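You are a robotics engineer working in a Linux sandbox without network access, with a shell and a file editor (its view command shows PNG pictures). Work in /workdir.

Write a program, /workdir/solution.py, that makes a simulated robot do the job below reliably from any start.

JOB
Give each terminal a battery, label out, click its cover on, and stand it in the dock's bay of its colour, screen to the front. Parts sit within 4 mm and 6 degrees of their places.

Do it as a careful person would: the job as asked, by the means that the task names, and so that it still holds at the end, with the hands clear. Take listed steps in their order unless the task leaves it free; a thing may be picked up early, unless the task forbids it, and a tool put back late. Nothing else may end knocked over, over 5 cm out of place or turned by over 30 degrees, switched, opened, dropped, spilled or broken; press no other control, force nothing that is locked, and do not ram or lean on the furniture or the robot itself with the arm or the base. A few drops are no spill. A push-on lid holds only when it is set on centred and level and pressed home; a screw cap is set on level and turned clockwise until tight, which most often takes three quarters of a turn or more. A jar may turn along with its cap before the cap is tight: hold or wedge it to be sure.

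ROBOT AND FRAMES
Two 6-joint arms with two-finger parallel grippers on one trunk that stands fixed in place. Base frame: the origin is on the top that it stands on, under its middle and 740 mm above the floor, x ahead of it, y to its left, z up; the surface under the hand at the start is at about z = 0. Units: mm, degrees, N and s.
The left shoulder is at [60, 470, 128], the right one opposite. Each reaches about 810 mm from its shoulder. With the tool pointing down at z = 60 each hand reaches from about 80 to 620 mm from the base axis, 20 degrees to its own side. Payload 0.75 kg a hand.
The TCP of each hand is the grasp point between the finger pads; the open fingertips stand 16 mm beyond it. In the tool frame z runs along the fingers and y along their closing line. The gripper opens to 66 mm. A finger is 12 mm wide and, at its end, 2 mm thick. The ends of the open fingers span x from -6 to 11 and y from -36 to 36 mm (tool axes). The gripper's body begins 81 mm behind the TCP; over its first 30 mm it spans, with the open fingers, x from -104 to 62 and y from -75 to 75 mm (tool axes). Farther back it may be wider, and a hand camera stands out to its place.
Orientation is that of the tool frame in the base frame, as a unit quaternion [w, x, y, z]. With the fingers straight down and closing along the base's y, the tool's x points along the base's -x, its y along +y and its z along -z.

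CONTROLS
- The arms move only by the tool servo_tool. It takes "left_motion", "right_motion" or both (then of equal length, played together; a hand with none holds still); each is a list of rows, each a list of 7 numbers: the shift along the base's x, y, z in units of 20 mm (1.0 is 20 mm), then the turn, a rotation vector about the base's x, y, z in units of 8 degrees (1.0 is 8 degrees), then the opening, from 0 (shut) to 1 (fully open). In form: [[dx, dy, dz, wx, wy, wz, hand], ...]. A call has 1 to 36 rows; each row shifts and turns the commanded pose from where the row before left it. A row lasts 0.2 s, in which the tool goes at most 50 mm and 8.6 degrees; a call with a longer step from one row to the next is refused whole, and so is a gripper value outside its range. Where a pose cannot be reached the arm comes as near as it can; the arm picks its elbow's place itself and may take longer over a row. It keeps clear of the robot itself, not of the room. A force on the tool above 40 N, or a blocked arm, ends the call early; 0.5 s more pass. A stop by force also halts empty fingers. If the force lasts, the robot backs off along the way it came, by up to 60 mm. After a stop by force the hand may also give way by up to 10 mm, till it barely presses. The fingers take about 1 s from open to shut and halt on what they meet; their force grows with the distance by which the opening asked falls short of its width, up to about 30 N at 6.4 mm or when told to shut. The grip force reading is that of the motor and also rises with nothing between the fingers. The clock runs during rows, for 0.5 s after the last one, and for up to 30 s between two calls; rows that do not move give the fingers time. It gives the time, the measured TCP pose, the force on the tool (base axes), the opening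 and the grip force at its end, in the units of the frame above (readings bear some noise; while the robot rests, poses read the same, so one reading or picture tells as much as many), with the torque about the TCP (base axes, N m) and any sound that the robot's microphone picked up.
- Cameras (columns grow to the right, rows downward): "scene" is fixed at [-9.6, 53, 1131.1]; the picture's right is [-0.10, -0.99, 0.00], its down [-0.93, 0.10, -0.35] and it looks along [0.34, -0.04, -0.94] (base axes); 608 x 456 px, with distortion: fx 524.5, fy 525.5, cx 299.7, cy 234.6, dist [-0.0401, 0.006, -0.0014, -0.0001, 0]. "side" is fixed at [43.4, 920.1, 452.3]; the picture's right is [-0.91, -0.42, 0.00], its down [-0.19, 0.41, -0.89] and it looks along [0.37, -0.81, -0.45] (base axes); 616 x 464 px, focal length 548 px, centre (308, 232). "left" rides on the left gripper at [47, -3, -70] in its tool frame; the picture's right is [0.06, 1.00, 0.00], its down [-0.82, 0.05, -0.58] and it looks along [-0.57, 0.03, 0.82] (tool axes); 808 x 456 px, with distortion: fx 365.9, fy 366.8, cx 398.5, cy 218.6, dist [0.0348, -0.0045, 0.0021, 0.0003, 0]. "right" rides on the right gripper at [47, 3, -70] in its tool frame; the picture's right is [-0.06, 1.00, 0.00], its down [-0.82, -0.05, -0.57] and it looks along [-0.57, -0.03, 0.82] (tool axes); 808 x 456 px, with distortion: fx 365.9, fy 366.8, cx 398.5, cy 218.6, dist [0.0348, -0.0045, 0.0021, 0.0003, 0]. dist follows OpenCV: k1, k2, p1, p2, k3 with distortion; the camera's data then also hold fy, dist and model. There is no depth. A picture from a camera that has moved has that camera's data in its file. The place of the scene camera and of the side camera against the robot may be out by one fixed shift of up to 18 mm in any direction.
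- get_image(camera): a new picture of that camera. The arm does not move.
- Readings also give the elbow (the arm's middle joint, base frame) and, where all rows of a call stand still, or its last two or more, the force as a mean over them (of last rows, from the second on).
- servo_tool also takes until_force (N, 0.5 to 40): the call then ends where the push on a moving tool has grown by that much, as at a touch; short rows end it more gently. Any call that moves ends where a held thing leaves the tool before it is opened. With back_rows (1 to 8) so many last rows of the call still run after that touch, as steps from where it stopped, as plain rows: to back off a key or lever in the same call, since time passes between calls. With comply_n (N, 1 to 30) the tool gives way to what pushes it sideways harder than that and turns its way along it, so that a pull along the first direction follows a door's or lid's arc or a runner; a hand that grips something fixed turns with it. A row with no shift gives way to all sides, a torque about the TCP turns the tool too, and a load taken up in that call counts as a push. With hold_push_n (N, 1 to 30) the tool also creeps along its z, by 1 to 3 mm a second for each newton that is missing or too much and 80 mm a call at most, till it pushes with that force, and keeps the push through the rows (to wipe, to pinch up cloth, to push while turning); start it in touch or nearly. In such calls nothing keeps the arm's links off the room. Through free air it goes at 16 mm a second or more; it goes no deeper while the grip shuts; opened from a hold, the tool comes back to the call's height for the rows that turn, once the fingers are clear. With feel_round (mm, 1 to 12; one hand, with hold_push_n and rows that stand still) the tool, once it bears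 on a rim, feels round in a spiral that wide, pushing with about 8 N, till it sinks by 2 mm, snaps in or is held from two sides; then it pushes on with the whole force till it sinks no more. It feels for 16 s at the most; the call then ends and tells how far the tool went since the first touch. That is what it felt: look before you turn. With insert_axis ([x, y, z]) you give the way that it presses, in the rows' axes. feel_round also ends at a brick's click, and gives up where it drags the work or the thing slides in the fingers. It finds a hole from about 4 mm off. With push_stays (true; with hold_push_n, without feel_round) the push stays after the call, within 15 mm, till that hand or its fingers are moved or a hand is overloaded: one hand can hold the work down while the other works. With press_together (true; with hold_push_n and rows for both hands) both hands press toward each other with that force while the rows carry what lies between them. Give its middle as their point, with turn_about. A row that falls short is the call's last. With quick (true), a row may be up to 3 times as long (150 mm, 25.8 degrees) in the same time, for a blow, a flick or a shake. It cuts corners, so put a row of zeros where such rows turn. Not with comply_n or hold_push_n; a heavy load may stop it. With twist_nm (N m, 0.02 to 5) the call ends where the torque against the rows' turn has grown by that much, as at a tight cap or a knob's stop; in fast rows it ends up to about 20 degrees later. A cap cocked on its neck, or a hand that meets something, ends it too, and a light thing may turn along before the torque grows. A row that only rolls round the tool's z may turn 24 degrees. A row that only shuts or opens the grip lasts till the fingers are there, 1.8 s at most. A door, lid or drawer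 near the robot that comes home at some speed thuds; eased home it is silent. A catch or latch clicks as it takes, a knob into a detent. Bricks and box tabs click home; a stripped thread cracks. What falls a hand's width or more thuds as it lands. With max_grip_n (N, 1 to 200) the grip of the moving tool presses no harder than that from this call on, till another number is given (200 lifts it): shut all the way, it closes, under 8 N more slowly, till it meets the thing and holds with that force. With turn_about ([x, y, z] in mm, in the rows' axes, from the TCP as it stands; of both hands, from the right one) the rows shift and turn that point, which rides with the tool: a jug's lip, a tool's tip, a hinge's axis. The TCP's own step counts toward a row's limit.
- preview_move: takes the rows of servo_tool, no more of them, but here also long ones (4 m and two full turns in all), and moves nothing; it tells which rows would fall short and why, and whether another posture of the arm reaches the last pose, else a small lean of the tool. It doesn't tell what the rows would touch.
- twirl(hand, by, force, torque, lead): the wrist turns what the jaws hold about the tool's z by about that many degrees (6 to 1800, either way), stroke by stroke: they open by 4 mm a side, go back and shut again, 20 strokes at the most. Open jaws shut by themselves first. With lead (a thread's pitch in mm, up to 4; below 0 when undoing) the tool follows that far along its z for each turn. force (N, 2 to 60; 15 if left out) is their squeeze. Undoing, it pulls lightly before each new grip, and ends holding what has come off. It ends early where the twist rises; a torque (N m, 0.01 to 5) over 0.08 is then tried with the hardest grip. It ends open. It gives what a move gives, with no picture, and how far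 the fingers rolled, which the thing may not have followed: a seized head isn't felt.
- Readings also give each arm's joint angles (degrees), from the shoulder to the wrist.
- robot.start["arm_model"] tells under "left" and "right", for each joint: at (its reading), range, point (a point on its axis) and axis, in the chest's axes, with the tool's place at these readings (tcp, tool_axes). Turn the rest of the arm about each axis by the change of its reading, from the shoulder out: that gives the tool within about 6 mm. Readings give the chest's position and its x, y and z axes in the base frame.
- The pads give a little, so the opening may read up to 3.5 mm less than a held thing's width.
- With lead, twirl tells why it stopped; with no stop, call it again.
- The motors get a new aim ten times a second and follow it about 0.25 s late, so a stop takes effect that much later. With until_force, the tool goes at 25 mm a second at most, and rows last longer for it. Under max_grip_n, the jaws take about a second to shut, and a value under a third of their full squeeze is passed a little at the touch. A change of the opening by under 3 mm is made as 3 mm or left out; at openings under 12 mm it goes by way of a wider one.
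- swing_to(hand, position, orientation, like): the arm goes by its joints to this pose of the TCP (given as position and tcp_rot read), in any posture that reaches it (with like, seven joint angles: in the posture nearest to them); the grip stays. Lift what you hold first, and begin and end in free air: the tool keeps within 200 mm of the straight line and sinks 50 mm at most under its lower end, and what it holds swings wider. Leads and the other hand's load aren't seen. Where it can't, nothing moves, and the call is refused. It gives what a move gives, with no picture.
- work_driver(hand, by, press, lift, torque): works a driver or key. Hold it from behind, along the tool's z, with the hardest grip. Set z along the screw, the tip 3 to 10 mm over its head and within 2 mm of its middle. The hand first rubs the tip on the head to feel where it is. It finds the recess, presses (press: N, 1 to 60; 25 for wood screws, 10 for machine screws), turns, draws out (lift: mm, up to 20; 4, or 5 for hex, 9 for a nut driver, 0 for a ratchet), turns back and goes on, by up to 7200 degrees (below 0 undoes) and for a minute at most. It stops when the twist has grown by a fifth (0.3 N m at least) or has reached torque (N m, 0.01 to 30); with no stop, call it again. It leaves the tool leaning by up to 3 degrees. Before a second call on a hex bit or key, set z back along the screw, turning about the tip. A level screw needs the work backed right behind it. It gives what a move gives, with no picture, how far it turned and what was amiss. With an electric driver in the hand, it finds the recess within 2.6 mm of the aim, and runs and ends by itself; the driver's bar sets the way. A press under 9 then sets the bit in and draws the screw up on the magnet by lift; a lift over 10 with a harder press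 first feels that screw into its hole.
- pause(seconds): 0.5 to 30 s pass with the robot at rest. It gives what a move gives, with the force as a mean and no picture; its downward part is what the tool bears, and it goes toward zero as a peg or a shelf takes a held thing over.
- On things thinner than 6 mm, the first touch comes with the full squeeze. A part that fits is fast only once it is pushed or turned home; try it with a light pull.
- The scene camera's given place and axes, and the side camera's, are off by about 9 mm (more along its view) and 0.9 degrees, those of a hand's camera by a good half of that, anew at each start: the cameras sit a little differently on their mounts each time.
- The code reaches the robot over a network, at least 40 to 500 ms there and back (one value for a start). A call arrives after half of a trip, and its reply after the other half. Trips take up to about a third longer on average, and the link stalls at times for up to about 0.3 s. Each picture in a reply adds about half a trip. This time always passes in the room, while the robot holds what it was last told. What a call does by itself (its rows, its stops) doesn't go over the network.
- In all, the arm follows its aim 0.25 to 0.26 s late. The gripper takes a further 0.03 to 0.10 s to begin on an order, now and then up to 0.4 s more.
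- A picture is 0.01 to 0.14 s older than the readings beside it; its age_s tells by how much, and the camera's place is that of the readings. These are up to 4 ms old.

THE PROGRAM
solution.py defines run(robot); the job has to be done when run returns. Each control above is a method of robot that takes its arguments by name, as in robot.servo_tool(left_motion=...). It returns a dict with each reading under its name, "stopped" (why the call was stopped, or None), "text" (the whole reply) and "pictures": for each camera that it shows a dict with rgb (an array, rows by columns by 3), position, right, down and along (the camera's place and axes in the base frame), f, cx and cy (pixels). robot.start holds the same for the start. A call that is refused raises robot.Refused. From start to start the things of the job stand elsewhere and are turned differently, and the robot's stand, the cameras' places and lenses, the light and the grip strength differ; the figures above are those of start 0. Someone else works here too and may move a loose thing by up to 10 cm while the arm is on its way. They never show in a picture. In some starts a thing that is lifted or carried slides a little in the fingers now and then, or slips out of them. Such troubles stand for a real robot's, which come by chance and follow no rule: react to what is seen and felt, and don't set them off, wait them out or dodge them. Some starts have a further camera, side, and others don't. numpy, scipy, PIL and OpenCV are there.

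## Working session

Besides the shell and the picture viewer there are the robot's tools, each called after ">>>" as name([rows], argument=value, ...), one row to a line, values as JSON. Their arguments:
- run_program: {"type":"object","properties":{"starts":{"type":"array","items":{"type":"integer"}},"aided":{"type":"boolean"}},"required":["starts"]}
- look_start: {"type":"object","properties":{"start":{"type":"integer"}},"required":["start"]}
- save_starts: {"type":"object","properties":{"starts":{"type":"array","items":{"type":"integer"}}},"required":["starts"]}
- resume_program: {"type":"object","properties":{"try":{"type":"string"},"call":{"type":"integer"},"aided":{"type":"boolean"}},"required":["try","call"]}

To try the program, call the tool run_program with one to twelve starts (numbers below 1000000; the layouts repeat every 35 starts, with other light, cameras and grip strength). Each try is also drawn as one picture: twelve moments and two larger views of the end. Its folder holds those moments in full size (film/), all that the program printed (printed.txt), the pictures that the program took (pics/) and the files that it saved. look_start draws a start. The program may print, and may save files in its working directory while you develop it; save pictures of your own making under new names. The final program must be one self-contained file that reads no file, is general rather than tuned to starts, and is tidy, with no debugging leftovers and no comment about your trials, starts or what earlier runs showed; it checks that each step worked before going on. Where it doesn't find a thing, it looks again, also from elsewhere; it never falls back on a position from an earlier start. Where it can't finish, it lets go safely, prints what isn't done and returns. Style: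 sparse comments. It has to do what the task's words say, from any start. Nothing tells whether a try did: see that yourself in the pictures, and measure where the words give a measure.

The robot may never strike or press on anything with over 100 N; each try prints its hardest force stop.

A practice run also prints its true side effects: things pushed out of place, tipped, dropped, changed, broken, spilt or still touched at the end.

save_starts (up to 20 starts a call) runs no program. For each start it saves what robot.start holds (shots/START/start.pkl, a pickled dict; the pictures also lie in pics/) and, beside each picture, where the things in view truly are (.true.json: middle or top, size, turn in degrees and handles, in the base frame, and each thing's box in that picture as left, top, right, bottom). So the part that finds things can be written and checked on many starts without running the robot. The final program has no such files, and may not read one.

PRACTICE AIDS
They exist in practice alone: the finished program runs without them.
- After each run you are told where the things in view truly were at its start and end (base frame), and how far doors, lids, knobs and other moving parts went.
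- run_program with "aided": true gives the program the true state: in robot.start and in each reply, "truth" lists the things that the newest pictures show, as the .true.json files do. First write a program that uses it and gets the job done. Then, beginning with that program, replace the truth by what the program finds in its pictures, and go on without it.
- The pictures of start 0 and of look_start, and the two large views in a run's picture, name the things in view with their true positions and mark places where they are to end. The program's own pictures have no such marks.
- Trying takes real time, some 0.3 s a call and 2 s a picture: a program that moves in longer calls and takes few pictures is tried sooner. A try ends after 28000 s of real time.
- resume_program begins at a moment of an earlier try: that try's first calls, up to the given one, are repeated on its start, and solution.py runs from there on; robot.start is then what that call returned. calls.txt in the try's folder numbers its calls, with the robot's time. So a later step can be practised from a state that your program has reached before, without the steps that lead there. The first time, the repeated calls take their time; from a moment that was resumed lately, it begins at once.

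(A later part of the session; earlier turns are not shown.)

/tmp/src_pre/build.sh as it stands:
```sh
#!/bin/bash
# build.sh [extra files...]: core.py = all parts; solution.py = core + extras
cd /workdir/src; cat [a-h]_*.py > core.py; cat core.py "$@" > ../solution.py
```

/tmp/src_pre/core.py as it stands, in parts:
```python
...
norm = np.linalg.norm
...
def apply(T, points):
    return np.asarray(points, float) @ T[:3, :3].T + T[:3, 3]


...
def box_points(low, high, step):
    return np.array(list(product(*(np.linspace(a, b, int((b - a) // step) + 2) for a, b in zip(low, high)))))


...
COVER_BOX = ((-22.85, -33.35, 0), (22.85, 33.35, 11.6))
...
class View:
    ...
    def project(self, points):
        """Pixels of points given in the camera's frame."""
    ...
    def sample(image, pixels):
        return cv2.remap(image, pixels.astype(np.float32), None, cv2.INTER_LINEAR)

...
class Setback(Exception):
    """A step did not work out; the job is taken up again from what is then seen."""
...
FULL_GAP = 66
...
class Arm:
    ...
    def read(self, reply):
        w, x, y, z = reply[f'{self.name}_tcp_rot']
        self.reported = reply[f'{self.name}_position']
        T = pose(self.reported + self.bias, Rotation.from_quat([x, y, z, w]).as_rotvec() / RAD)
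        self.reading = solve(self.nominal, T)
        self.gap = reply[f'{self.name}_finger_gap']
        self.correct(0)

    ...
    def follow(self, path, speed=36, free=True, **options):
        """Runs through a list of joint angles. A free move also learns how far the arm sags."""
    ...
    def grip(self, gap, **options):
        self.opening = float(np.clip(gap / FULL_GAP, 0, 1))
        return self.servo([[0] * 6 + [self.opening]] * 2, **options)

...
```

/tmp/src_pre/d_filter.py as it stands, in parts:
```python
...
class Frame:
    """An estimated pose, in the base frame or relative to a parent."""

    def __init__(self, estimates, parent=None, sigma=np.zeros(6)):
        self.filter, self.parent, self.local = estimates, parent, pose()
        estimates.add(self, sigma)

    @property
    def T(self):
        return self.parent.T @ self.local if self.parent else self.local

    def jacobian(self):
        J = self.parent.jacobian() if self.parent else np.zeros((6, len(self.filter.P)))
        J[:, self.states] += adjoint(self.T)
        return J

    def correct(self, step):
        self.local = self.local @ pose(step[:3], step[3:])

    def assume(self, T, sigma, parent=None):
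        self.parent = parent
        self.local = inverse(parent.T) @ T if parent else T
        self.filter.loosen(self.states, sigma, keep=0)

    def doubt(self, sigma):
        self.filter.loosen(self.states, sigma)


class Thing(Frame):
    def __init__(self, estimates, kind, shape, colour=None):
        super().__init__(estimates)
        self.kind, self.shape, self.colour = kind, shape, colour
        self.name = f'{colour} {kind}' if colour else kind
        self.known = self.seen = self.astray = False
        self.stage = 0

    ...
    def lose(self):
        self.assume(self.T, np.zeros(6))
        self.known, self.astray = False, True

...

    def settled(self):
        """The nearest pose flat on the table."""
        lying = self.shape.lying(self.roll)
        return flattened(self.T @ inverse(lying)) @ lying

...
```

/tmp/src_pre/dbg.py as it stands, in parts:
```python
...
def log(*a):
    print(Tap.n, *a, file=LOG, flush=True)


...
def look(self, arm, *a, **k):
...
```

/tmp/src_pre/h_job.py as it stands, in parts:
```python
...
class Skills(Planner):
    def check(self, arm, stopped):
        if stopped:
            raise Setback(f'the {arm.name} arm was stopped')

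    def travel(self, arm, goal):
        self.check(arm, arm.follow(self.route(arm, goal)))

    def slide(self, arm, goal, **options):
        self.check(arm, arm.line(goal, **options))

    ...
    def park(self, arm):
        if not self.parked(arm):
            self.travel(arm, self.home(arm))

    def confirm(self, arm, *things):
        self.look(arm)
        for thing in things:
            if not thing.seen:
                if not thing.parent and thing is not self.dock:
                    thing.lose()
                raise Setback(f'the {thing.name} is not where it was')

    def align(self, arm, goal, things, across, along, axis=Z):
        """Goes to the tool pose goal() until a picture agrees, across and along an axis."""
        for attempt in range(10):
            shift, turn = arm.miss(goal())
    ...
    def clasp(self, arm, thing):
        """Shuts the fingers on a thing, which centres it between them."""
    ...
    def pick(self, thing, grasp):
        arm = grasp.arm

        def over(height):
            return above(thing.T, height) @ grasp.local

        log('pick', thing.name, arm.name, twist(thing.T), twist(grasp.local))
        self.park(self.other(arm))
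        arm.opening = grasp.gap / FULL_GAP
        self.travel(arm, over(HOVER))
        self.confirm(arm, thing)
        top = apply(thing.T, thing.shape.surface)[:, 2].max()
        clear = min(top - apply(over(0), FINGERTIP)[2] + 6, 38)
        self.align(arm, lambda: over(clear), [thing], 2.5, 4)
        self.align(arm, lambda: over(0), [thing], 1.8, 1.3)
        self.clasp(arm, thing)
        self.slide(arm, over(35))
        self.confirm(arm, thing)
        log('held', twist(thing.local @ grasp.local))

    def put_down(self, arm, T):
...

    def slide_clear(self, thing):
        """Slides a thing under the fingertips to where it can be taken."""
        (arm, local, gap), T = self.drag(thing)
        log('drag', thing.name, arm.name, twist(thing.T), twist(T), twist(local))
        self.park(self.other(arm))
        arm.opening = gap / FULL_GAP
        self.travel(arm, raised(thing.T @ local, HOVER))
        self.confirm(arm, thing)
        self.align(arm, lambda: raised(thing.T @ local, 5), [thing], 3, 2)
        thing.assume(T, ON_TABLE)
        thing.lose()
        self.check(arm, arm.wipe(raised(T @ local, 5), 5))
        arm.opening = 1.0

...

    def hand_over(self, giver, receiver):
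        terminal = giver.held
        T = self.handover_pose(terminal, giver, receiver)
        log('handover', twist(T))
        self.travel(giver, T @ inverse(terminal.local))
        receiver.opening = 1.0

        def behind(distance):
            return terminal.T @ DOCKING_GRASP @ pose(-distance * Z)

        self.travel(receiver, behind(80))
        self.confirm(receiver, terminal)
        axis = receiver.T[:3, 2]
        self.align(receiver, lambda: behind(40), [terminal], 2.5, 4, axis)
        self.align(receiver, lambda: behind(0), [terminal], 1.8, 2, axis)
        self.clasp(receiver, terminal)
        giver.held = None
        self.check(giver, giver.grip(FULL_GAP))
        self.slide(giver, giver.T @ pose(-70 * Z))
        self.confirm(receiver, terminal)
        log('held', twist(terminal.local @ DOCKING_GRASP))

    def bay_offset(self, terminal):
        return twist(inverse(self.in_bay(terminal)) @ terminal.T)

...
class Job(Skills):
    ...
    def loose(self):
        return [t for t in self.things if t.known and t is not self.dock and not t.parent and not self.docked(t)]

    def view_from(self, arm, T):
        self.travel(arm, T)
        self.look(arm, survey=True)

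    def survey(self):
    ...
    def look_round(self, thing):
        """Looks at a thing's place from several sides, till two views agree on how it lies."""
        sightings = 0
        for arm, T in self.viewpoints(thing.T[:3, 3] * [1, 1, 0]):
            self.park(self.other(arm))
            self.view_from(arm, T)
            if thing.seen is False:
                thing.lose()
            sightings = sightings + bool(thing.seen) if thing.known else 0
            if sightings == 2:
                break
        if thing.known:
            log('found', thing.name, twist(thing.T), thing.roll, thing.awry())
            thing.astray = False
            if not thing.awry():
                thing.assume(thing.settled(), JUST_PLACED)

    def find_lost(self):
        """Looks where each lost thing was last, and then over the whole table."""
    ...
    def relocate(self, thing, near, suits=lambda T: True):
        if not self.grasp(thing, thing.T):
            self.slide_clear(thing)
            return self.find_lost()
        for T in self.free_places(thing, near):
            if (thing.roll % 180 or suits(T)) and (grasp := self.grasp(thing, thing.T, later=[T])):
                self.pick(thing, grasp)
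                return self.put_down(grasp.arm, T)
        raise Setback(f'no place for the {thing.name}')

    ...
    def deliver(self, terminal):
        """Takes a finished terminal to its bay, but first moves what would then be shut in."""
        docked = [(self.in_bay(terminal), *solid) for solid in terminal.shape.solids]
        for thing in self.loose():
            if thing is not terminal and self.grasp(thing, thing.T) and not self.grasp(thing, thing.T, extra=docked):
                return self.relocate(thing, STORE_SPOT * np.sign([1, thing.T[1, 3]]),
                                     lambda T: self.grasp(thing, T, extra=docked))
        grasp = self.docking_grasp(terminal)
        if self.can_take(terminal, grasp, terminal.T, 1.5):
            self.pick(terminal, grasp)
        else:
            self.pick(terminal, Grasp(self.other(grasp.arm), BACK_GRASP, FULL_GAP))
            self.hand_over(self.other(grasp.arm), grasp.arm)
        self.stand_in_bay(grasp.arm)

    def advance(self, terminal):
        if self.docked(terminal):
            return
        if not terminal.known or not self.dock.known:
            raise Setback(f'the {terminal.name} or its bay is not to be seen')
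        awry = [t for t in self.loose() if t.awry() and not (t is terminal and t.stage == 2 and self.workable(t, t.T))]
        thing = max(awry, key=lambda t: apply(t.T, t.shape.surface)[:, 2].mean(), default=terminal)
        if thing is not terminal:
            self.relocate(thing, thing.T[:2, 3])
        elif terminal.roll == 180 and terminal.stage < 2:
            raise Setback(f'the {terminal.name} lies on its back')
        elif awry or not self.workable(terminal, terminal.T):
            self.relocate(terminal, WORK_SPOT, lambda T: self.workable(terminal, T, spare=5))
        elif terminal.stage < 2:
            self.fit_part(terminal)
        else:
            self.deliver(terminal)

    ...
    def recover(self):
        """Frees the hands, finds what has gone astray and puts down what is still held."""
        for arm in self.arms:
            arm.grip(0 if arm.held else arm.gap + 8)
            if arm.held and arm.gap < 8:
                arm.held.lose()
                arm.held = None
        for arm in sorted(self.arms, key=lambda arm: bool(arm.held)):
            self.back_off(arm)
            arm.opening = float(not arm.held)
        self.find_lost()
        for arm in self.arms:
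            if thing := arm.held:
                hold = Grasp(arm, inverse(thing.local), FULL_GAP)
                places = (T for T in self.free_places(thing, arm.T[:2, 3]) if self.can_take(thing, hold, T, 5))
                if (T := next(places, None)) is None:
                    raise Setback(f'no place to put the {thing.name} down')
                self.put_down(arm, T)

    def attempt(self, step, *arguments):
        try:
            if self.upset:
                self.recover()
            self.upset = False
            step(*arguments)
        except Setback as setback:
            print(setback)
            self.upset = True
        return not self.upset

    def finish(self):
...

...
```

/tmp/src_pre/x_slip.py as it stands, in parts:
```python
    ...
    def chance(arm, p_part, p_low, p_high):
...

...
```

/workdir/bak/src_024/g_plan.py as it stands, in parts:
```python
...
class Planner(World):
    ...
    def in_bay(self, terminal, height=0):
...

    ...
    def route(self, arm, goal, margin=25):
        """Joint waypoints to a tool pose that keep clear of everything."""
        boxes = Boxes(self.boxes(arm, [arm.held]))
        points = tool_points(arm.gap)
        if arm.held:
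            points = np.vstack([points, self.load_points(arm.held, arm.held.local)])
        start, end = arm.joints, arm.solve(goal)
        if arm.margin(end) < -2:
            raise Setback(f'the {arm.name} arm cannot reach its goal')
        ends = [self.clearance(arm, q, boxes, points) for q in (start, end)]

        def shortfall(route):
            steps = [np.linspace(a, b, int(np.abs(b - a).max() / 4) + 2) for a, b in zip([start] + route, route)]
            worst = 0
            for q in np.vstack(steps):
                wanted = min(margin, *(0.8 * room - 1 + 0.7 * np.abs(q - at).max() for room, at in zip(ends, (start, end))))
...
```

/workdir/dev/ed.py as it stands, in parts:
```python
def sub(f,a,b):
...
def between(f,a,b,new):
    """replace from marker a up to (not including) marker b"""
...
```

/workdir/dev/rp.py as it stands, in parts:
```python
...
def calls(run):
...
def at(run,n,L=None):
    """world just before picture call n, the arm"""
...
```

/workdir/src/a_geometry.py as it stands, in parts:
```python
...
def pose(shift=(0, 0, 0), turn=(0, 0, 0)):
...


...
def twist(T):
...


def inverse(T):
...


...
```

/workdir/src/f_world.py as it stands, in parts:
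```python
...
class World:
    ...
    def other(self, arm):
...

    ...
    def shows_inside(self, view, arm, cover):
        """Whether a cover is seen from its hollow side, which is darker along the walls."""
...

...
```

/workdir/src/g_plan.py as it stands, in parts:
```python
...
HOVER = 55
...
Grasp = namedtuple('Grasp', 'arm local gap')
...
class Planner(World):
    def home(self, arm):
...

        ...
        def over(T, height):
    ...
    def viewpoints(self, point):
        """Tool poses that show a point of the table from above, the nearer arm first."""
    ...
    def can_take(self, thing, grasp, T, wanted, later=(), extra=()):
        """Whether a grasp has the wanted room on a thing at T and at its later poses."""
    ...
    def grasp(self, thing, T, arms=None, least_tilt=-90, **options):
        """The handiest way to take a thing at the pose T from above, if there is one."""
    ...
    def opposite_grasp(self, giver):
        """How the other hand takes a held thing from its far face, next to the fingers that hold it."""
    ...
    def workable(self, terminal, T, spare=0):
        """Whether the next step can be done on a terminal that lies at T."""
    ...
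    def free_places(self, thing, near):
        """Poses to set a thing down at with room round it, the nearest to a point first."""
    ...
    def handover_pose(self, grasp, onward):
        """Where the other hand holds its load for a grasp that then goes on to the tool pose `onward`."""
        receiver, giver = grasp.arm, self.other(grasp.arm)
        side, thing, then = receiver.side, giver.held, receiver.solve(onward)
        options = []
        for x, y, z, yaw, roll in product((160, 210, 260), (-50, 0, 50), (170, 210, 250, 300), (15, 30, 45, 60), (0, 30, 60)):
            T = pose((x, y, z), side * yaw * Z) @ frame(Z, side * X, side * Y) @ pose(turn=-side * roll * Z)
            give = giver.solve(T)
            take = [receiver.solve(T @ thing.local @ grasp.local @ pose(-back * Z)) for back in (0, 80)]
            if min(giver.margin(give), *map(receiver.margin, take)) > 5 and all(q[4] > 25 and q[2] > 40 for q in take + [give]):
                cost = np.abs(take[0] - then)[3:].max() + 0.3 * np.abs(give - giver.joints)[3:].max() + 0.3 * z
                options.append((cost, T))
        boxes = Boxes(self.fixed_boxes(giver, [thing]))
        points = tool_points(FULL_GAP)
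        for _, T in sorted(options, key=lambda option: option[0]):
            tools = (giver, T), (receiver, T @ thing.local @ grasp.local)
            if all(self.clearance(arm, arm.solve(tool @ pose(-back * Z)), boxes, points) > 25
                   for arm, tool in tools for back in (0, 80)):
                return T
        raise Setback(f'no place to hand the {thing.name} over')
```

```bash
cd /workdir; cat src/dbg.py src/x_slip.py src/x_drop.py; cat dev/ed.py; cat dev/dry.py; cat tmp/e.py | head -30
```

```text
# ================================================================ dev harness
import pickle, sys, time, traceback
sys.path.insert(0, '/workdir/dev')
from draw import overlay
np.set_printoptions(precision=1, suppress=True, linewidth=200)
_C = type('C', (), dict(inverse=staticmethod(inverse)))
LOG = open('log.txt', 'w')


def log(*a):
    print(Tap.n, *a, file=LOG, flush=True)


class Tap:
    n = 0

    def __init__(s, robot):
        s.robot, s.start, s.Refused, s.record = robot, robot.start, robot.Refused, open('calls.pkl', 'wb')
        pickle.dump(s.start, s.record)
        s.truth = s.start.get('truth')

    def __getattr__(s, name):
        def call(**k):
            r = getattr(s.robot, name)(**k)
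            Tap.n += 1
            s.truth = r.get('truth', s.truth)
            pickle.dump((name, k, r), s.record)
            s.record.flush()
            odd = {a: b for a, b in r.items() if 'of reach' in a or not a.startswith(('left', 'right', 'chest', 'time_s', 'pictures', 'truth', 'text', 'stop', 'taken')) and b != 'snap'}
            if r.get('stopped') or odd:
                log('REPLY', r.get('stopped'), odd)
            return r
        return call


def snapshot(w):
    r = w.robot
    w.robot = w.left.robot = w.right.robot = None
    import io
    b = io.BytesIO()
    pickle.dump({'P': w.filter.P.astype(np.float32), 'bays': w.bays,
                 'arms': [{k: v for k, v in vars(a).items() if k not in ('filter', 'eye', 'held', 'reply', 'frames')} | {'eye': a.eye.local, 'held': w.things.index(a.held) if a.held else None} for a in w.arms],
                 'things': [{k: v for k, v in vars(t).items() if k not in ('filter', 'shape', 'parent')} | {'parent': t.parent and t.parent.name} for t in w.things]}, b)
    w.robot = w.left.robot = w.right.robot = r
    open(f'{Tap.n + 1:04d}.state', 'wb').write(b.getvalue())


def resumed(robot, run, n):
    from st import restore
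    j = Job(robot)
    restore(type('C', (), dict(terminal_shape=staticmethod(terminal_shape))), j, f'/workdir/runs/{run}/{n:04d}.state')
    return j


_look = World.look


def look(self, arm, *a, **k):
    snapshot(self)
    t0 = time.process_time()
    view = _look(self, arm, *a, **k)
    log('look', arm.name[0], ''.join({True: '+', False: 'x', None: '.'}[t.seen] if t.known else '_' for t in self.things), '%.1fs' % (time.process_time() - t0))
    cv2.imwrite(f'{Tap.n:04d}.jpg', overlay(_C, self, arm, view), [cv2.IMWRITE_JPEG_QUALITY, 85])
    return view


World.look = look
_init = Setback.__init__
LIMIT = 6


def _count(s, m):
    global LIMIT
    log('SETBACK', m)
    _init(s, m)
    LIMIT -= 1
    if LIMIT < 0:
        raise RuntimeError('too many: ' + m)


Setback.__init__ = _count
_run = run


def run(robot):
    t0 = time.time()
    try:
        (main if 'main' in globals() else _run)(Tap(robot))
    except Exception:
        log(traceback.format_exc()); print(traceback.format_exc().strip().split('\n')[-1])
    print('calls', Tap.n, 'wall %.0f cpu %.0f' % (time.time() - t0, time.process_time()))


# ---- forced slips
LIMIT = 16
_travel, _align = Skills.travel, Skills.align


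def main(robot):
    rng = np.random.default_rng(int(abs(robot.start['left_position'][0] * 10) + abs(robot.start['right_position'][1] * 1000)))
    left = [4]

    def chance(arm, p_part, p_low, p_high):
        t = arm.held
        if not t or left[0] <= 0:
            return False
        p = p_part if t.kind != 'terminal' else p_low if t.stage < 2 else p_high
        return rng.random() < p

    def drop(arm):
        left[0] -= 1
        log('SLIP', arm.held.name, arm.held.stage, twist(arm.held.T))
        arm.grip(66)
        arm.grip(0)
        raise Setback('slip')

    def travel(self, arm, goal):
        if chance(arm, 0.2, 0.2, 0.33):
            route = self.route(arm, goal)
            q = np.vstack([np.linspace(a, b, int(np.abs(b - a).max() / 3) + 2)[1:] for a, b in zip([arm.joints] + route, route)])
            k = int(rng.integers(0, len(q)))
            ends = [r for r in route if any(np.allclose(r, x) for x in q[:k])]
            arm.follow(ends + [q[k]])
            drop(arm)
        _travel(self, arm, goal)

    def align(self, arm, *a):
        _align(self, arm, *a)
        if chance(arm, 0.05, 0, 0.04):
            drop(arm)

    Skills.travel, Skills.align = travel, align
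    Job(robot).work()
def main(robot):
    w=Job(robot);w.survey()
    B=[t for t in w.things if t.kind=='battery' and w.grasp(t,w.arms)];Cv=[t for t in w.things if t.kind=='cover' and w.grasp(t,w.arms)];Tm=w.terminals
    spots=[]
    for thing,pitch,roll in ((B[0],135,0),(Cv[0],135,0),(B[1],90,90),(Cv[1],120,0),(B[2],120,0),(Tm[2],130,0),(Tm[0],90,90)):
      try:
        g=w.grasp(thing,w.arms[::-1] if thing.kind!='terminal' else w.arms);arm=g.arm
        w.pick(thing,g);bx=Boxes(w.fixed_boxes(arm,[thing]))
        def options():
          for P in w.free_places(thing,np.array([260,0])):
            if any(norm(P[:2,3]-s)<95 for s in spots) or abs(P[0,0])>.1 or P[1,0]<0: continue
            for z,h,r in product((110,150,200,260) if pitch<100 else (200,260),range(0,360,30),(0,180)):
              T=pose(P[:3,3]+z*Z,h*Z)@pose(turn=-pitch*Y)@DOWN@pose(turn=(roll+r)*Z)
              if arm.margin(arm.solve(T))>8 and w.room(arm,[T],bx,tool_points(66))>25 and arm.solve(T)[4]>30: yield P,T
        P,T=next(options())
        w.travel(arm,T);spots.append(P[:2,3]);log('drop',thing.name,T[:3,3])
        arm.grip(66);arm.held=None;thing.assume(P,ON_TABLE);thing.known=False
        w.slide(arm,arm.T@pose(-40*Z));w.park(arm)
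      except (Setback,StopIteration) as e: log(repr(e));w.recover()
    for s in spots:
        for arm,T in w.viewpoints(np.r_[s,0])[:3:2]:
            w.park(w.other(arm));w.travel(arm,T);w.look(arm);log('view',s)
        w.travel(arm,pose((0,0,-120))@T);w.look(arm);log('view',s)
def sub(f,a,b):
    f='/workdir/src/'+f;s=open(f).read();assert s.count(a)==1,(f,a,s.count(a));open(f,'w').write(s.replace(a,b))
def between(f,a,b,new):
    """replace from marker a up to (not including) marker b"""
    f='/workdir/src/'+f;s=open(f).read();assert s.count(a)==1,(f,a,s.count(a));i=s.index(a);j=s.index(b,i+1) if b else len(s);open(f,'w').write(s[:i]+new+s[j:])
"""dry run of the planner from a world state: no pictures, perfect arms"""
from rp import *
from core import *
import core
class Dry:
    def __init__(s,start): s.start=start;s.rows=0
def dry(w,verbose=False):
    core.log=(lambda *a:print('   ',*a) if a[0] in('pick','put','handover','drag') else None) if verbose else lambda *a:None
    st=dict(rows=0,minroom=99,picks=0)
    def follow(arm,path,speed=36,free=True,**k):
        for q in path:
            if arm.margin(q)<-2: print('   LIMIT',arm.name,q)
        arm.reading=arm.reading+path[-1]-arm.joints;arm.correct(0)
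    def grip(arm,gap,**k):
        arm.gap=gap;arm.opening=gap/66
        if gap==0: st['picks']+=1;arm.gap=min((t for t in w.things if t is not w.dock),key=lambda t:t.shape.body.distance(apply(inverse(t.T)@arm.T,[(3,0,14)]))[0]).shape.surface[:,0].max()*2
    def look(arm,survey=False):
        arm.gap=arm.gap if arm.held else arm.opening*66
        for t in w.things: t.seen=True
    for a in w.arms:
        a.follow=follow.__get__(a);a.grip=grip.__get__(a);a.wipe=lambda *a:None;a.push=(lambda s,*k:setattr(s,'clicks',s.clicks+1)).__get__(a);a.reply={'heard':'snap','left_contact_force':0,'right_contact_force':0}
    w.look=look;w.find_lost=lambda:[setattr(t,'known',True) for t in w.things];w.survey=lambda:None
    t=time.process_time();w.work();print('picks',st['picks'],'cpu %.0f'%(time.process_time()-t))
def surveyed(run):
    L=calls(run);lg=open(f'/workdir/runs/{run}/log.txt').read().split('\n')
    n=[int(l.split()[0]) for l in lg if ' look ' in l];p=[int(l.split()[0]) for l in lg if ' pick ' in l]
    n=max(k for k in n if not p or k<=p[0]);w,arm=at(run,n,L);w.look(arm,True);return w
if __name__=='__main__':
    for run in sys.argv[1:]:
        if run=='-v': continue
        w=survey(run) if run<'011' else surveyed(run);print(run,marks(w),twist(w.dock.T)[[0,1,5]]);dry(w,'-v' in sys.argv)
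import sys;sys.path.insert(0,'/workdir/dev')
from ed import *
sub('a_geometry.py','np.array([inverse(T) for T, _, _ in boxes])','np.linalg.inv([T for T, _, _ in boxes])')
between('f_world.py','    def occluders(self','    def picture(','''    def occluders(self, arm, thing):
        """What hides a thing. A cover is also lost against what is dark, which is therefore drawn to the camera."""
        to_camera = inverse(arm.camera)
        boxes = [(to_camera @ T, low, high) for T, low, high in self.boxes(arm, [thing])]
        if thing.kind == 'cover':
            dark = [t for t in self.things if t.known and t is not thing and t.kind in ('dock', 'cover')]
            boxes += [(np.diag([0.1, 0.1, 0.1, 1]) @ to_camera @ T, low, high)
                      for body in dark + [self.other(arm)] for T, low, high in body.boxes()]
        return Boxes(boxes)

''')
sub('f_world.py','''            points = apply(T, shape.surface)
            lowest = points[:, 2].min()
            if -9 < lowest and min(lowest, supports.distance(points).min()) < 7 and solid.distance(points).mean() > 3:
''','''            points = apply(T, shape.surface)
            lowest = points[:, 2].min()
            rests = lowest > -9 and min(lowest - unseen, supports.distance(points).min()) < 7
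            if rests and solid.distance(points).mean() > 3:
''')
sub('f_world.py','''        fits = filter(None,''','''        unseen = 18 * any(not t.known for t in self.things if t is not thing)
        fits = filter(None,''')
sub('f_world.py','''    def read_bays(''','''    def shows_inside(self, view, arm, cover):
        """Whether a cover is seen from its hollow side, which is darker along the walls."""
        points = box_points((-18, -20, 6), (18, 20, 6), 4).reshape(11, -1, 3)
        shade = np.median(view.sample(view.rgb, view.project(apply(inverse(arm.camera) @ cover.T, points))), (1, 2))
        return shade[0] + shade[-1] < 1.72 * shade[5]
```

```bash
cd /workdir; cat > tmp/e.py <<'EOF'
import sys;sys.path.insert(0,'/workdir/dev')
from ed import *
H='h_job.py'
sub(H,'''        self.check(arm, arm.follow(self.route(arm, goal)))
''','''        if not (route := self.route(arm, goal)):
            raise Setback(f'the {arm.name} arm has no free way')
        self.check(arm, arm.follow(route))
''')
between(H,'    def confirm(self','    def align(','''    def confirm(self, arm, *things):
        """Takes a picture in which the things have to show; only what is held may be out of sight."""
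        view = self.look(arm)
        for thing in things:
            if thing.seen is False or not (thing.seen or thing.parent):
                if not thing.parent and thing is not self.dock:
                    thing.lose()
                raise Setback(f'the {thing.name} is not where it was')
        return view

''')
sub(H,'''        self.travel(arm, over(HOVER))
        self.confirm(arm, thing)
        top =''','''        self.travel(arm, over(HOVER))
        view = self.confirm(arm, thing)
        if thing.kind == 'cover' and thing.mislaid and self.shows_inside(view, arm, thing) != thing.upturned:
            thing.assume(thing.T @ pose(COVER_BOX[1][2] * Z, 180 * Y), np.ones(6))
            raise Setback('the cover lies the other way up')
        top =''')
between(H,'    def hand_over(self','    def bay_offset(','''    def hand_over(self, grasp, onward):
        receiver, giver = grasp.arm, self.other(grasp.arm)
        thing = giver.held
        T = self.handover_pose(grasp, onward)
        log('handover', twist(T))
        self.travel(giver, T)
        receiver.opening = 1.0

        def behind(distance):
            return thing.T @ grasp.local @ pose(-distance * Z)

        self.travel(receiver, behind(80))
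        self.confirm(receiver, thing)
        axis = receiver.T[:3, 2]
        self.align(receiver, lambda: behind(40), [thing], 2.5, 4, axis)
        self.align(receiver, lambda: behind(0), [thing], 1.8, 2, axis)
        self.clasp(receiver, thing)
        giver.held = None
        self.check(giver, giver.grip(FULL_GAP))
        self.slide(giver, giver.T @ pose(-70 * Z))
        self.confirm(receiver, thing)
        log('held', twist(thing.local @ grasp.local))

    def turn_over(self, thing, grasp):
        self.pick(thing, grasp)
        opposite = self.opposite_grasp(grasp.arm)
        self.hand_over(opposite, self.home(opposite.arm))
        self.set_aside(opposite.arm)

''')
sub(H,'''    def slide_clear(self''','''    def set_aside(self, arm):
        thing = arm.held
        hold = Grasp(arm, inverse(thing.local), FULL_GAP)
        for T in self.free_places(thing, arm.T[:2, 3]):
            if self.can_take(thing, hold, T, 5):
                return self.put_down(arm, T)
        raise Setback(f'no place to put the {thing.name} down')

    def slide_clear(self''')
between(H,'''            if thing := arm.held:
''','    def attempt(','''            if arm.held:
                self.set_aside(arm)

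''')
sub(H,'''        self.travel(arm, T)
        self.look(arm, survey=True)
''','''        """Takes a survey picture from a pose, if there is a way to it."""
        if route := self.route(arm, T):
            self.check(arm, arm.follow(route))
            self.look(arm, survey=True)
        return bool(route)
''')
sub(H,'''            self.view_from(arm, T)
            if thing.seen is False''','''            if not self.view_from(arm, T):
                continue
            if thing.seen is False''')
sub(H,'''        if not self.grasp(thing, thing.T):
            self.slide_clear(thing)
            return self.find_lost()
''','''        if not (grasp := self.grasp(thing, thing.T)):
            self.slide_clear(thing)
            return self.find_lost()
        if thing.upturned:
            return self.turn_over(thing, grasp)
''')
sub(H,'''            self.hand_over(self.other(grasp.arm), grasp.arm)
''','''            self.hand_over(grasp, self.in_bay(terminal, 60) @ grasp.local)
''')
sub(H,'''        awry = [t for t in self.loose() if t.awry() and not (t is terminal and t.stage == 2 and self.workable(t, t.T))]
''','''        ready = terminal.stage == 2 and self.workable(terminal, terminal.T)
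        awry = [t for t in self.loose() if (t.awry() or t.upturned) and not (t is terminal and ready)]
''')
sub(H,'''        elif terminal.roll == 180 and terminal.stage < 2:
            raise Setback(f'the {terminal.name} lies on its back')
''','')
F='d_filter.py'
sub(F,'self.known = self.seen = self.astray = False','self.known = self.seen = self.astray = self.mislaid = False')
sub(F,'self.known, self.astray = False, True','self.known, self.astray, self.mislaid = False, True, True')
sub(F,'''    def settled(self):''','''    @property
    def upturned(self):
        """Whether it has to be turned over to be worked with."""
        return self.roll == 180 and self.stage < 2

    def settled(self):''')
sub('g_plan.py','product((160, 210, 260), (-50, 0, 50), (170, 210, 250, 300)','product((175, 225, 275), (-50, 0, 50), (160, 200, 240, 290)')
sub('x_slip.py','''        if chance(arm, 0.2, 0.2, 0.33):
            route = self.route(arm, goal)
''','''        if chance(arm, 0.2, 0.2, 0.33) and (route := self.route(arm, goal)):
''')
EOF
./py tmp/e.py && src/build.sh dbg.py; cat dev/rp.py dev/st.py; ls runs; grep -ln shows_inside tmp/*.py; ls -t tmp/*.py | head
```

```text
import sys,pickle,time,os;sys.path[:0]=['/workdir/src','/workdir/dev']
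import core as C,numpy as np,cv2
from draw import overlay
np.set_printoptions(precision=1,suppress=True,linewidth=200)
class Fake:
    def get_image(s,camera): return s.next
def calls(run):
    f=open(f'/workdir/runs/{run}/calls.pkl','rb');out=[('start',{},pickle.load(f))]
    while True:
        try: out.append(pickle.load(f))
        except EOFError: return out
from st import restore
def at(run,n,L=None):
    """world just before picture call n, the arm"""
    L=L or calls(run);r=Fake();r.start=L[0][2];w=C.Job(r);restore(C,w,f'/workdir/runs/{run}/{n:04d}.state');r.next=L[n][2]
    return w,getattr(w,L[n][1]['camera'])
def survey(run,each=None):
    L=calls(run);r=Fake();r.start=L[0][2];w=C.Job(r)
    for n,(name,k,rep) in enumerate(L):
        if name=='servo_tool':
            for a in w.arms: a.read(rep)
        elif name=='get_image':
            r.next=rep;w.n=n;arm=getattr(w,k['camera']);v=w.look(arm,survey=True)
            if each: each(w,arm,v,n)
    return w
def marks(w): return ''.join({True:'+',False:'x',None:'.'}[t.seen] if t.known else '_' for t in w.things)
def fitshow(w,arm,view,t,T=None,scale=2,reach=6):
    """edges of thing t at pose T: green hit, red no contrast, yellow off; blue = found"""
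    M=C.inverse(arm.camera)@(t.T if T is None else T)
    i,pts,px,nm,al=view.edge_points(t.shape,M,w.occluders(arm,t));off,con=view.find_edges(t.shape.feature[i],px,nm,al,reach)
    im=cv2.resize(np.clip(view.rgb*1.3,0,255).astype(np.uint8)[...,::-1],None,fx=scale,fy=scale)
    for p,n,o,c in zip(px,nm,off,con):
        P=lambda q:tuple(((q+.5)*scale).astype(int))
        cv2.circle(im,P(p),2,(0,0,255) if c<.25 else (0,255,255) if abs(o)>2 else (0,255,0),-1)
        if c>=.25 and abs(o)>2: cv2.circle(im,P(p+o*n),1,(255,80,0),-1)
    return im
import pickle
def restore(C,w,path):
    s=pickle.load(open(path,'rb'));w.filter.P=s['P'].astype(float);w.bays=s['bays']
    byid={t.states[0]:t for t in w.things};w.things=[byid[d['states'][0]] for d in s['things']]
    for a,d in zip(w.arms,s['arms']):
        a.eye.local=d.pop('eye');h=d.pop('held');d.pop('robot',0);vars(a).update(d);a.held=None if h is None else w.things[h];a.correct(0)
    for t,d in zip(w.things,s['things']):
        p=d.pop('parent');vars(t).update(d);t.parent=p and getattr(w,p)
        if t.kind=='terminal': t.stage=min(t.stage,2);t.shape=C.terminal_shape(t.colour,t.stage)
    vars(w).update(s.get('more',{}))
022_start22
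022_start29
022_start36
022_start37
022_start39
022_start40
022_start41
022_start43
022_start45
022_start51
022_start55
022_start69
025_start0
025_start1
025_start13
025_start16
025_start2
025_start22
025_start25
025_start29
025_start3
025_start36
025_start69
025_start7
026_start79
026_start81
026_start82
026_start84
026_start85
026_start87
026_start88
026_start89
026_start91
026_start93
026_start94
026_start96
027_start100
027_start101
027_start102
027_start103
027_start16
027_start2
027_start22
027_start36
027_start69
027_start85
027_start97
027_start98
tmp/e.py
tmp/e.py
tmp/prof.py
tmp/sl.py
tmp/oor.py
tmp/al.py
tmp/one.py
tmp/well.py
tmp/qs2.py
tmp/qs.py
tmp/nw.py
```

```bash
cd /workdir; cat > tmp/ins.py <<'EOF'
import sys;sys.path.insert(0,'/workdir/dev')
from rp import *
from core import *
import core;core.log=lambda *a:None
for run in sys.argv[1:]:
    L=calls(run);lg=open(f'/workdir/runs/{run}/log.txt').read().split('\n');out=[]
    for i,l in enumerate(lg):
        if ' pick cover' in l:
            nx=[m for m in lg[i+1:i+14] if ' look ' in m]
            if not nx: continue
            n=int(nx[0].split()[0]);w,arm=at(run,n,L);v=w.look(arm)
            c=min((t for t in w.things if t.kind=='cover' and t.known),key=lambda t:norm((t.T-arm.T)[:2,3]),default=None)
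            if not c or not c.seen or norm((c.T-arm.T)[:2,3])>45: continue
            points = box_points((-18, -20, 6), (18, 20, 6), 4).reshape(11, -1, 3)
            s = np.median(v.sample(v.rgb, v.project(apply(inverse(arm.camera) @ c.T, points))), (1, 2))
            out.append('%d:%.2f'%(n,(s[0]+s[-1])/2/s[5]))
    print(run,*out)
EOF
ls -d runs/02[567]_* | xargs -n1 basename | xargs -P 6 -n 3 ./py tmp/ins.py 2>&1 | sort; nproc
```

```text
025_start0 90:1.04 109:1.02 375:1.01 648:0.98 1122:0.99
025_start1 58:1.00 245:1.02 264:1.02 382:1.02 533:1.03
025_start13 77:1.02 219:1.02 376:1.02 397:1.03 798:1.02
025_start16 78:1.02 236:1.00 385:1.00 408:0.72 463:0.68 518:0.67 571:0.67 616:0.68 665:0.67 724:0.67 775:0.70 826:0.69 879:0.70
025_start2 71:1.01 329:1.04 441:1.03
025_start22
025_start25 119:1.02 296:1.04 481:1.02 636:1.02
025_start29 73:1.05 195:1.02 214:1.02 374:1.02 502:1.00
025_start3 107:1.01 314:1.00 646:1.00 774:1.02
025_start36 71:1.04 277:1.04
025_start69 102:1.02 417:1.01 531:1.02
025_start7 77:1.00 219:1.00 423:1.02 562:1.01
026_start79 75:1.02 210:1.05 314:1.01 436:1.00
026_start81 71:1.02 179:1.02 283:1.00 405:1.04
026_start82 61:1.02 187:1.00 302:1.00 414:1.00
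026_start84 81:1.03 201:1.03 348:1.00 464:1.04
026_start85 108:0.99
026_start87 47:1.01 169:1.03 180:1.03 299:1.02 447:1.00
026_start88 65:1.02 186:1.02 208:1.01 339:1.02 447:1.02
026_start89 75:1.00 213:1.02 350:1.01 474:1.04
026_start91 71:1.00 201:1.00 355:1.04 467:1.00
026_start93 73:1.04 201:1.00 310:1.02 413:1.04
026_start94 69:1.03 207:1.01 311:1.03 434:1.02
026_start96 71:1.00 191:1.02 314:1.02 426:1.04
027_start100 62:1.00 205:1.03 226:1.01 340:1.04 475:1.01
027_start101 65:1.02 219:1.02 394:1.02 413:1.04 561:0.95
027_start102 67:1.03 290:1.02 560:1.04 714:1.05
027_start103 81:1.04 225:1.01 415:1.02 549:1.03
027_start16 89:1.01 200:1.01 323:1.02 348:0.72 405:0.69 456:0.69 511:0.68 566:0.69 621:0.68 678:0.69 747:0.70 806:0.69 873:0.69
027_start2 84:1.00 255:1.03 300:1.05 319:0.98 334:1.06 339:1.02 369:1.00 400:1.01 516:1.03 551:1.01 657:1.02
027_start22 87:1.02 276:1.01 869:1.03
027_start36 77:1.01 212:1.03 359:1.04
027_start69 71:1.02 192:1.01 319:1.03 464:1.01
027_start85 64:1.01 83:1.01 226:1.03 339:0.99 374:1.00 528:1.00
027_start97 69:1.03 106:1.01 124:1.03 345:1.01 477:1.03 606:1.04
027_start98 99:1.01 123:1.01 143:1.00 165:1.01 185:1.01 207:0.65 226:1.01 403:1.03 506:0.71 557:0.69 618:0.70 669:0.69 720:0.69 767:0.69 816:0.68 863:0.69 922:0.70
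2
```

```bash
cd /workdir; (for r in 026_start79 026_start81 026_start82 026_start84 026_start85 026_start87 026_start88 026_start89 026_start91 026_start93 026_start94 026_start96; do echo $r; done) | xargs -P 6 -n 1 ./py dev/dry.py 2>&1 | tail -50
```

```text
026_start82 +....++++++++ [490.  -61.6  -0. ]
picks 19 cpu 15
026_start81 +.....++.++.+ [490.4  38.8  -0.3]
picks 20 cpu 17
026_start87 +......++.+++ [490.2 -59.4   0.2]
picks 19 cpu 16
026_start84 +.......+.+.+ [492.6  43.9   0.5]
picks 20 cpu 18
026_start85 +....++++++++ [495.1  -5.    0.6]
picks 20 cpu 19
026_start79 +.....+++++++ [441.   36.3  -0.4]
picks 20 cpu 21
026_start93 +......+..+++ [491.2 -65.6  -0.4]
picks 20 cpu 16
026_start88 +......+.++++ [489.1  39.4   0.2]
picks 20 cpu 18
026_start89 +.....++.++++ [497.  -12.3   0.1]
picks 20 cpu 17
026_start91 +......+.++++ [495.4  44.3   0.5]
picks 20 cpu 20
026_start94 +....+.++.++. [492.3  36.8  -0.1]
picks 20 cpu 17
026_start96 +.........+++ [491.5  -1.1   0.9]
picks 20 cpu 18
```

```bash
cd /workdir; cat > tmp/e.py <<'EOF'
import sys;sys.path.insert(0,'/workdir/dev')
from ed import *
sub('h_job.py',' and thing.mislaid','')
F='d_filter.py'
sub(F,'self.known = self.seen = self.astray = self.mislaid = False','self.known = self.seen = self.astray = False')
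sub(F,'self.known, self.astray, self.mislaid = False, True, True','self.known, self.astray = False, True')
EOF
./py tmp/e.py; cat > src/x_turn.py <<'EOF'


LIMIT = 14


def main(robot):
    w = Job(robot); w.survey()
    for kind in ('cover', 'battery', 'terminal'):
        try:
            t = next(t for t in w.things if t.kind == kind and w.grasp(t, t.T))
            w.turn_over(t, w.grasp(t, t.T))
        except Setback as e:
            log('TURN', kind, repr(e))
            try:
                for a in w.arms:
                    if a.held and not w.other(a).held:
                        w.set_aside(a)
                    elif a.held:
                        raise RuntimeError('both')
            except Setback as e:
                log('TURN2', repr(e))
        log('TURNED', kind, t.roll, twist(t.T))
        for arm, T in w.viewpoints(t.T[:3, 3] * [1, 1, 0])[:3:2]:
            w.park(w.other(arm)); w.travel(arm, T); w.look(arm); log('view')
    w.finish()
EOF
src/build.sh dbg.py x_turn.py; cat tmp/qs.py tmp/qs2.py
```

```text
# tracking qualities over whole runs
from rp import *
from multiprocessing import Pool
def one(run):
    L=calls(run);lg=[l.split() for l in open(f'/workdir/runs/{run}/log.txt') if ' look ' in l];out=[]
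    fit=C.View.fit
    for l in lg:
        n=int(l[0])
        if n<40: continue
        try: w,arm=at(run,n,L)
        except Exception as e: continue
        v=w.picture(arm);v.mask_fingers(C.inverse(arm.camera)@arm.T,arm.gap)
        for k,t in enumerate(w.things):
            if not t.known: continue
            got=[]
            def f(s,shape,exp,prior,*a,**kk):
                r=fit(s,shape,exp,prior,*a,**kk)
                if r: got.append((r.quality,r.shift@np.linalg.solve(prior,r.shift)))
                return r
            C.View.fit=f
            s=w.track_held(v,arm,t) if t.parent else w.track_loose(v,arm,t)
            C.View.fit=fit
            if got and s is not None:
                ok=[q for q,g in got if g<C.GATE]
                out.append((run,n,k,t.name,t.stage,bool(t.parent),s,max(ok+[0]),l[3][k],np.linalg.norm((t.T-arm.T)[:3,3])))
    return out
if __name__=='__main__':
    R=sum(Pool(4).map(one,sys.argv[1:]),[])
    pickle.dump(R,open('/workdir/tmp/qs.pkl','wb'))
    q=np.array([r[7] for r in R]);print(np.histogram(q,np.arange(0,1.01,.1))[0])
    q=np.array([r[7] for r in R if r[9]<100]);print(np.histogram(q,np.arange(0,1.01,.1))[0])
import pickle,collections,sys
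R=pickle.load(open('/workdir/tmp/qs.pkl','rb'))
lo,hi=map(float,sys.argv[1:3])
c=collections.defaultdict(list)
for r in R:
    if lo<=r[7]<hi: c[(r[3].split()[-1],r[4],r[5],r[8])].append(f'{r[0][9:]}:{r[1]}:{r[3][:2]}={r[7]:.2f}')
for k,v in sorted(c.items()): print(k,len(v),v[::max(1,len(v)//6)][:8])
```

>>> run_program(starts=[0,5,12,20])

```text
start 0: the program ran to its end; ended at 245 s after 149 calls; force stops 0; side effects: none; picture: runs/028_start0/film.png
truly, at the start (base frame, mm): red terminal middle [371.0, 238.0, 11.0], turned 103.0 degrees; battery pack middle [509.0, -364.0, 9.0], turned -123.0 degrees; yellow terminal middle [257.0, 470.0, 11.0], turned -127.0 degrees; battery pack middle [411.0, -68.0, 9.0], turned -12.0 degrees; green terminal middle [309.0, 86.0, 11.0], turned 90.0 degrees; battery pack middle [235.0, -196.0, 9.0], turned 98.0 degrees; blue terminal middle [368.0, 333.0, 11.0], turned 88.0 degrees; battery pack middle [237.0, -296.0, 9.0], turned -116.0 degrees; battery cover middle [308.0, -65.0, 6.0], turned -15.0 degrees; battery cover middle [384.0, -209.0, 6.0], turned -73.0 degrees; battery cover middle [390.0, -364.0, 6.0], turned 37.0 degrees; battery cover middle [359.0, -505.0, 6.0], turned 178.0 degrees; terminal leaflet middle [614.0, 317.0, 133.0], turned -84.0 degrees
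truly, at the end (base frame, mm): 
calls 149 wall 543 cpu 21

start 5: the program ran to its end; ended at 265 s after 143 calls; force stops 0; side effects: none; picture: runs/028_start5/film.png
truly, at the start (base frame, mm): red terminal middle [313.0, 296.0, 11.0], turned 91.0 degrees; battery pack middle [271.0, 61.0, 9.0], turned -125.0 degrees; yellow terminal middle [361.0, 508.0, 11.0], turned -66.0 degrees; battery pack middle [312.0, -399.0, 9.0], turned -165.0 degrees; green terminal middle [276.0, 178.0, 11.0], turned 83.0 degrees; battery pack middle [193.0, -73.0, 9.0], turned -138.0 degrees; blue terminal middle [325.0, 395.0, 11.0], turned 92.0 degrees; battery pack middle [286.0, -309.0, 9.0], turned 41.0 degrees; battery cover middle [330.0, -82.0, 6.0], turned -97.0 degrees; battery cover middle [290.0, -179.0, 6.0], turned -107.0 degrees; battery cover middle [386.0, -271.0, 6.0], turned 159.0 degrees; battery cover middle [407.0, -366.0, 6.0], turned -65.0 degrees; terminal leaflet middle [638.0, 371.0, 133.0], turned -90.0 degrees
truly, at the end (base frame, mm): red terminal middle [273.0, -49.0, 11.0], turned -150.0 degrees; battery pack middle [114.0, -65.0, 9.0], turned -31.0 degrees; yellow terminal middle [361.0, 508.0, 11.0], turned -66.0 degrees; battery pack middle [312.0, -399.0, 9.0], turned -165.0 degrees; green terminal middle [276.0, 178.0, 11.0], turned 83.0 degrees; battery pack middle [193.0, -73.0, 9.0], turned -138.0 degrees; blue terminal middle [325.0, 395.0, 11.0], turned 92.0 degrees; battery pack middle [286.0, -309.0, 9.0], turned 41.0 degrees; battery cover middle [192.0, 50.0, 6.0], turned 30.0 degrees; battery cover middle [290.0, -179.0, 6.0], turned -107.0 degrees; battery cover middle [386.0, -271.0, 6.0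], turned 159.0 degrees; battery cover middle [407.0, -366.0, 6.0], turned -65.0 degrees; terminal leaflet middle [638.0, 371.0, 133.0], turned -90.0 degrees
calls 143 wall 593 cpu 20

start 12: the program ran to its end; ended at 318 s after 158 calls; force stops 0; side effects: none; picture: runs/028_start12/film.png
truly, at the start (base frame, mm): red terminal middle [331.0, 185.0, 11.0], turned 88.0 degrees; battery pack middle [341.0, -144.0, 9.0], turned 95.0 degrees; yellow terminal middle [350.0, 417.0, 11.0], turned -48.0 degrees; battery pack middle [315.0, -568.0, 9.0], turned -21.0 degrees; green terminal middle [278.0, -19.0, 11.0], turned 87.0 degrees; battery pack middle [264.0, -343.0, 9.0], turned -116.0 degrees; blue terminal middle [415.0, 282.0, 11.0], turned -100.0 degrees; battery pack middle [172.0, -265.0, 9.0], turned -5.0 degrees; battery cover middle [339.0, -231.0, 6.0], turned -143.0 degrees; battery cover middle [381.0, -317.0, 6.0], turned -84.0 degrees; battery cover middle [462.0, -403.0, 6.0], turned -100.0 degrees; battery cover middle [350.0, -421.0, 6.0], turned -102.0 degrees; terminal leaflet middle [626.0, 298.0, 133.0], turned -88.0 degrees
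truly, at the end (base frame, mm): red terminal middle [180.0, -89.0, 11.0], turned -120.0 degrees; battery pack middle [138.0, 70.0, 9.0], turned 180.0 degrees; yellow terminal middle [350.0, 417.0, 11.0], turned -48.0 degrees; battery pack middle [315.0, -568.0, 9.0], turned -21.0 degrees; green terminal middle [278.0, -19.0, 11.0], turned 87.0 degrees; battery pack middle [264.0, -343.0, 9.0], turned -116.0 degrees; blue terminal middle [415.0, 282.0, 11.0], turned -100.0 degrees; battery pack middle [172.0, -265.0, 9.0], turned -5.0 degrees; battery cover middle [218.0, 72.0, 6.0], turned 90.0 degrees; battery cover middle [381.0, -317.0, 6.0], turned -84.0 degrees; battery cover middle [462.0, -403.0, 6.0], turned -100.0 degrees; battery cover middle [350.0, -421.0, 6.0], turned -102.0 degrees; terminal leaflet middle [626.0, 298.0, 133.0], turned -88.0 degrees; steel roller middle [455.0, 725.0, 24.0], turned -90.0 degrees
calls 158 wall 668 cpu 24

start 20: the program ran to its end; ended at 228 s after 137 calls; force stops 0; side effects: none; picture: runs/028_start20/film.png
truly, at the start (base frame, mm): red terminal middle [312.0, 253.0, 11.0], turned -91.0 degrees; battery pack middle [158.0, -125.0, 9.0], turned 16.0 degrees; yellow terminal middle [262.0, 501.0, 11.0], turned -95.0 degrees; battery pack middle [433.0, -351.0, 9.0], turned 71.0 degrees; green terminal middle [266.0, 117.0, 11.0], turned -135.0 degrees; battery pack middle [308.0, -27.0, 9.0], turned 79.0 degrees; blue terminal middle [382.0, 354.0, 11.0], turned 62.0 degrees; battery pack middle [169.0, -231.0, 9.0], turned 62.0 degrees; battery cover middle [287.0, -106.0, 6.0], turned -115.0 degrees; battery cover middle [267.0, -205.0, 6.0], turned -85.0 degrees; battery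 cover middle [358.0, -234.0, 6.0], turned -27.0 degrees; battery cover middle [207.0, -401.0, 6.0], turned -135.0 degrees; terminal leaflet middle [582.0, 388.0, 133.0], turned -91.0 degrees
truly, at the end (base frame, mm): 
calls 137 wall 509 cpu 20
```

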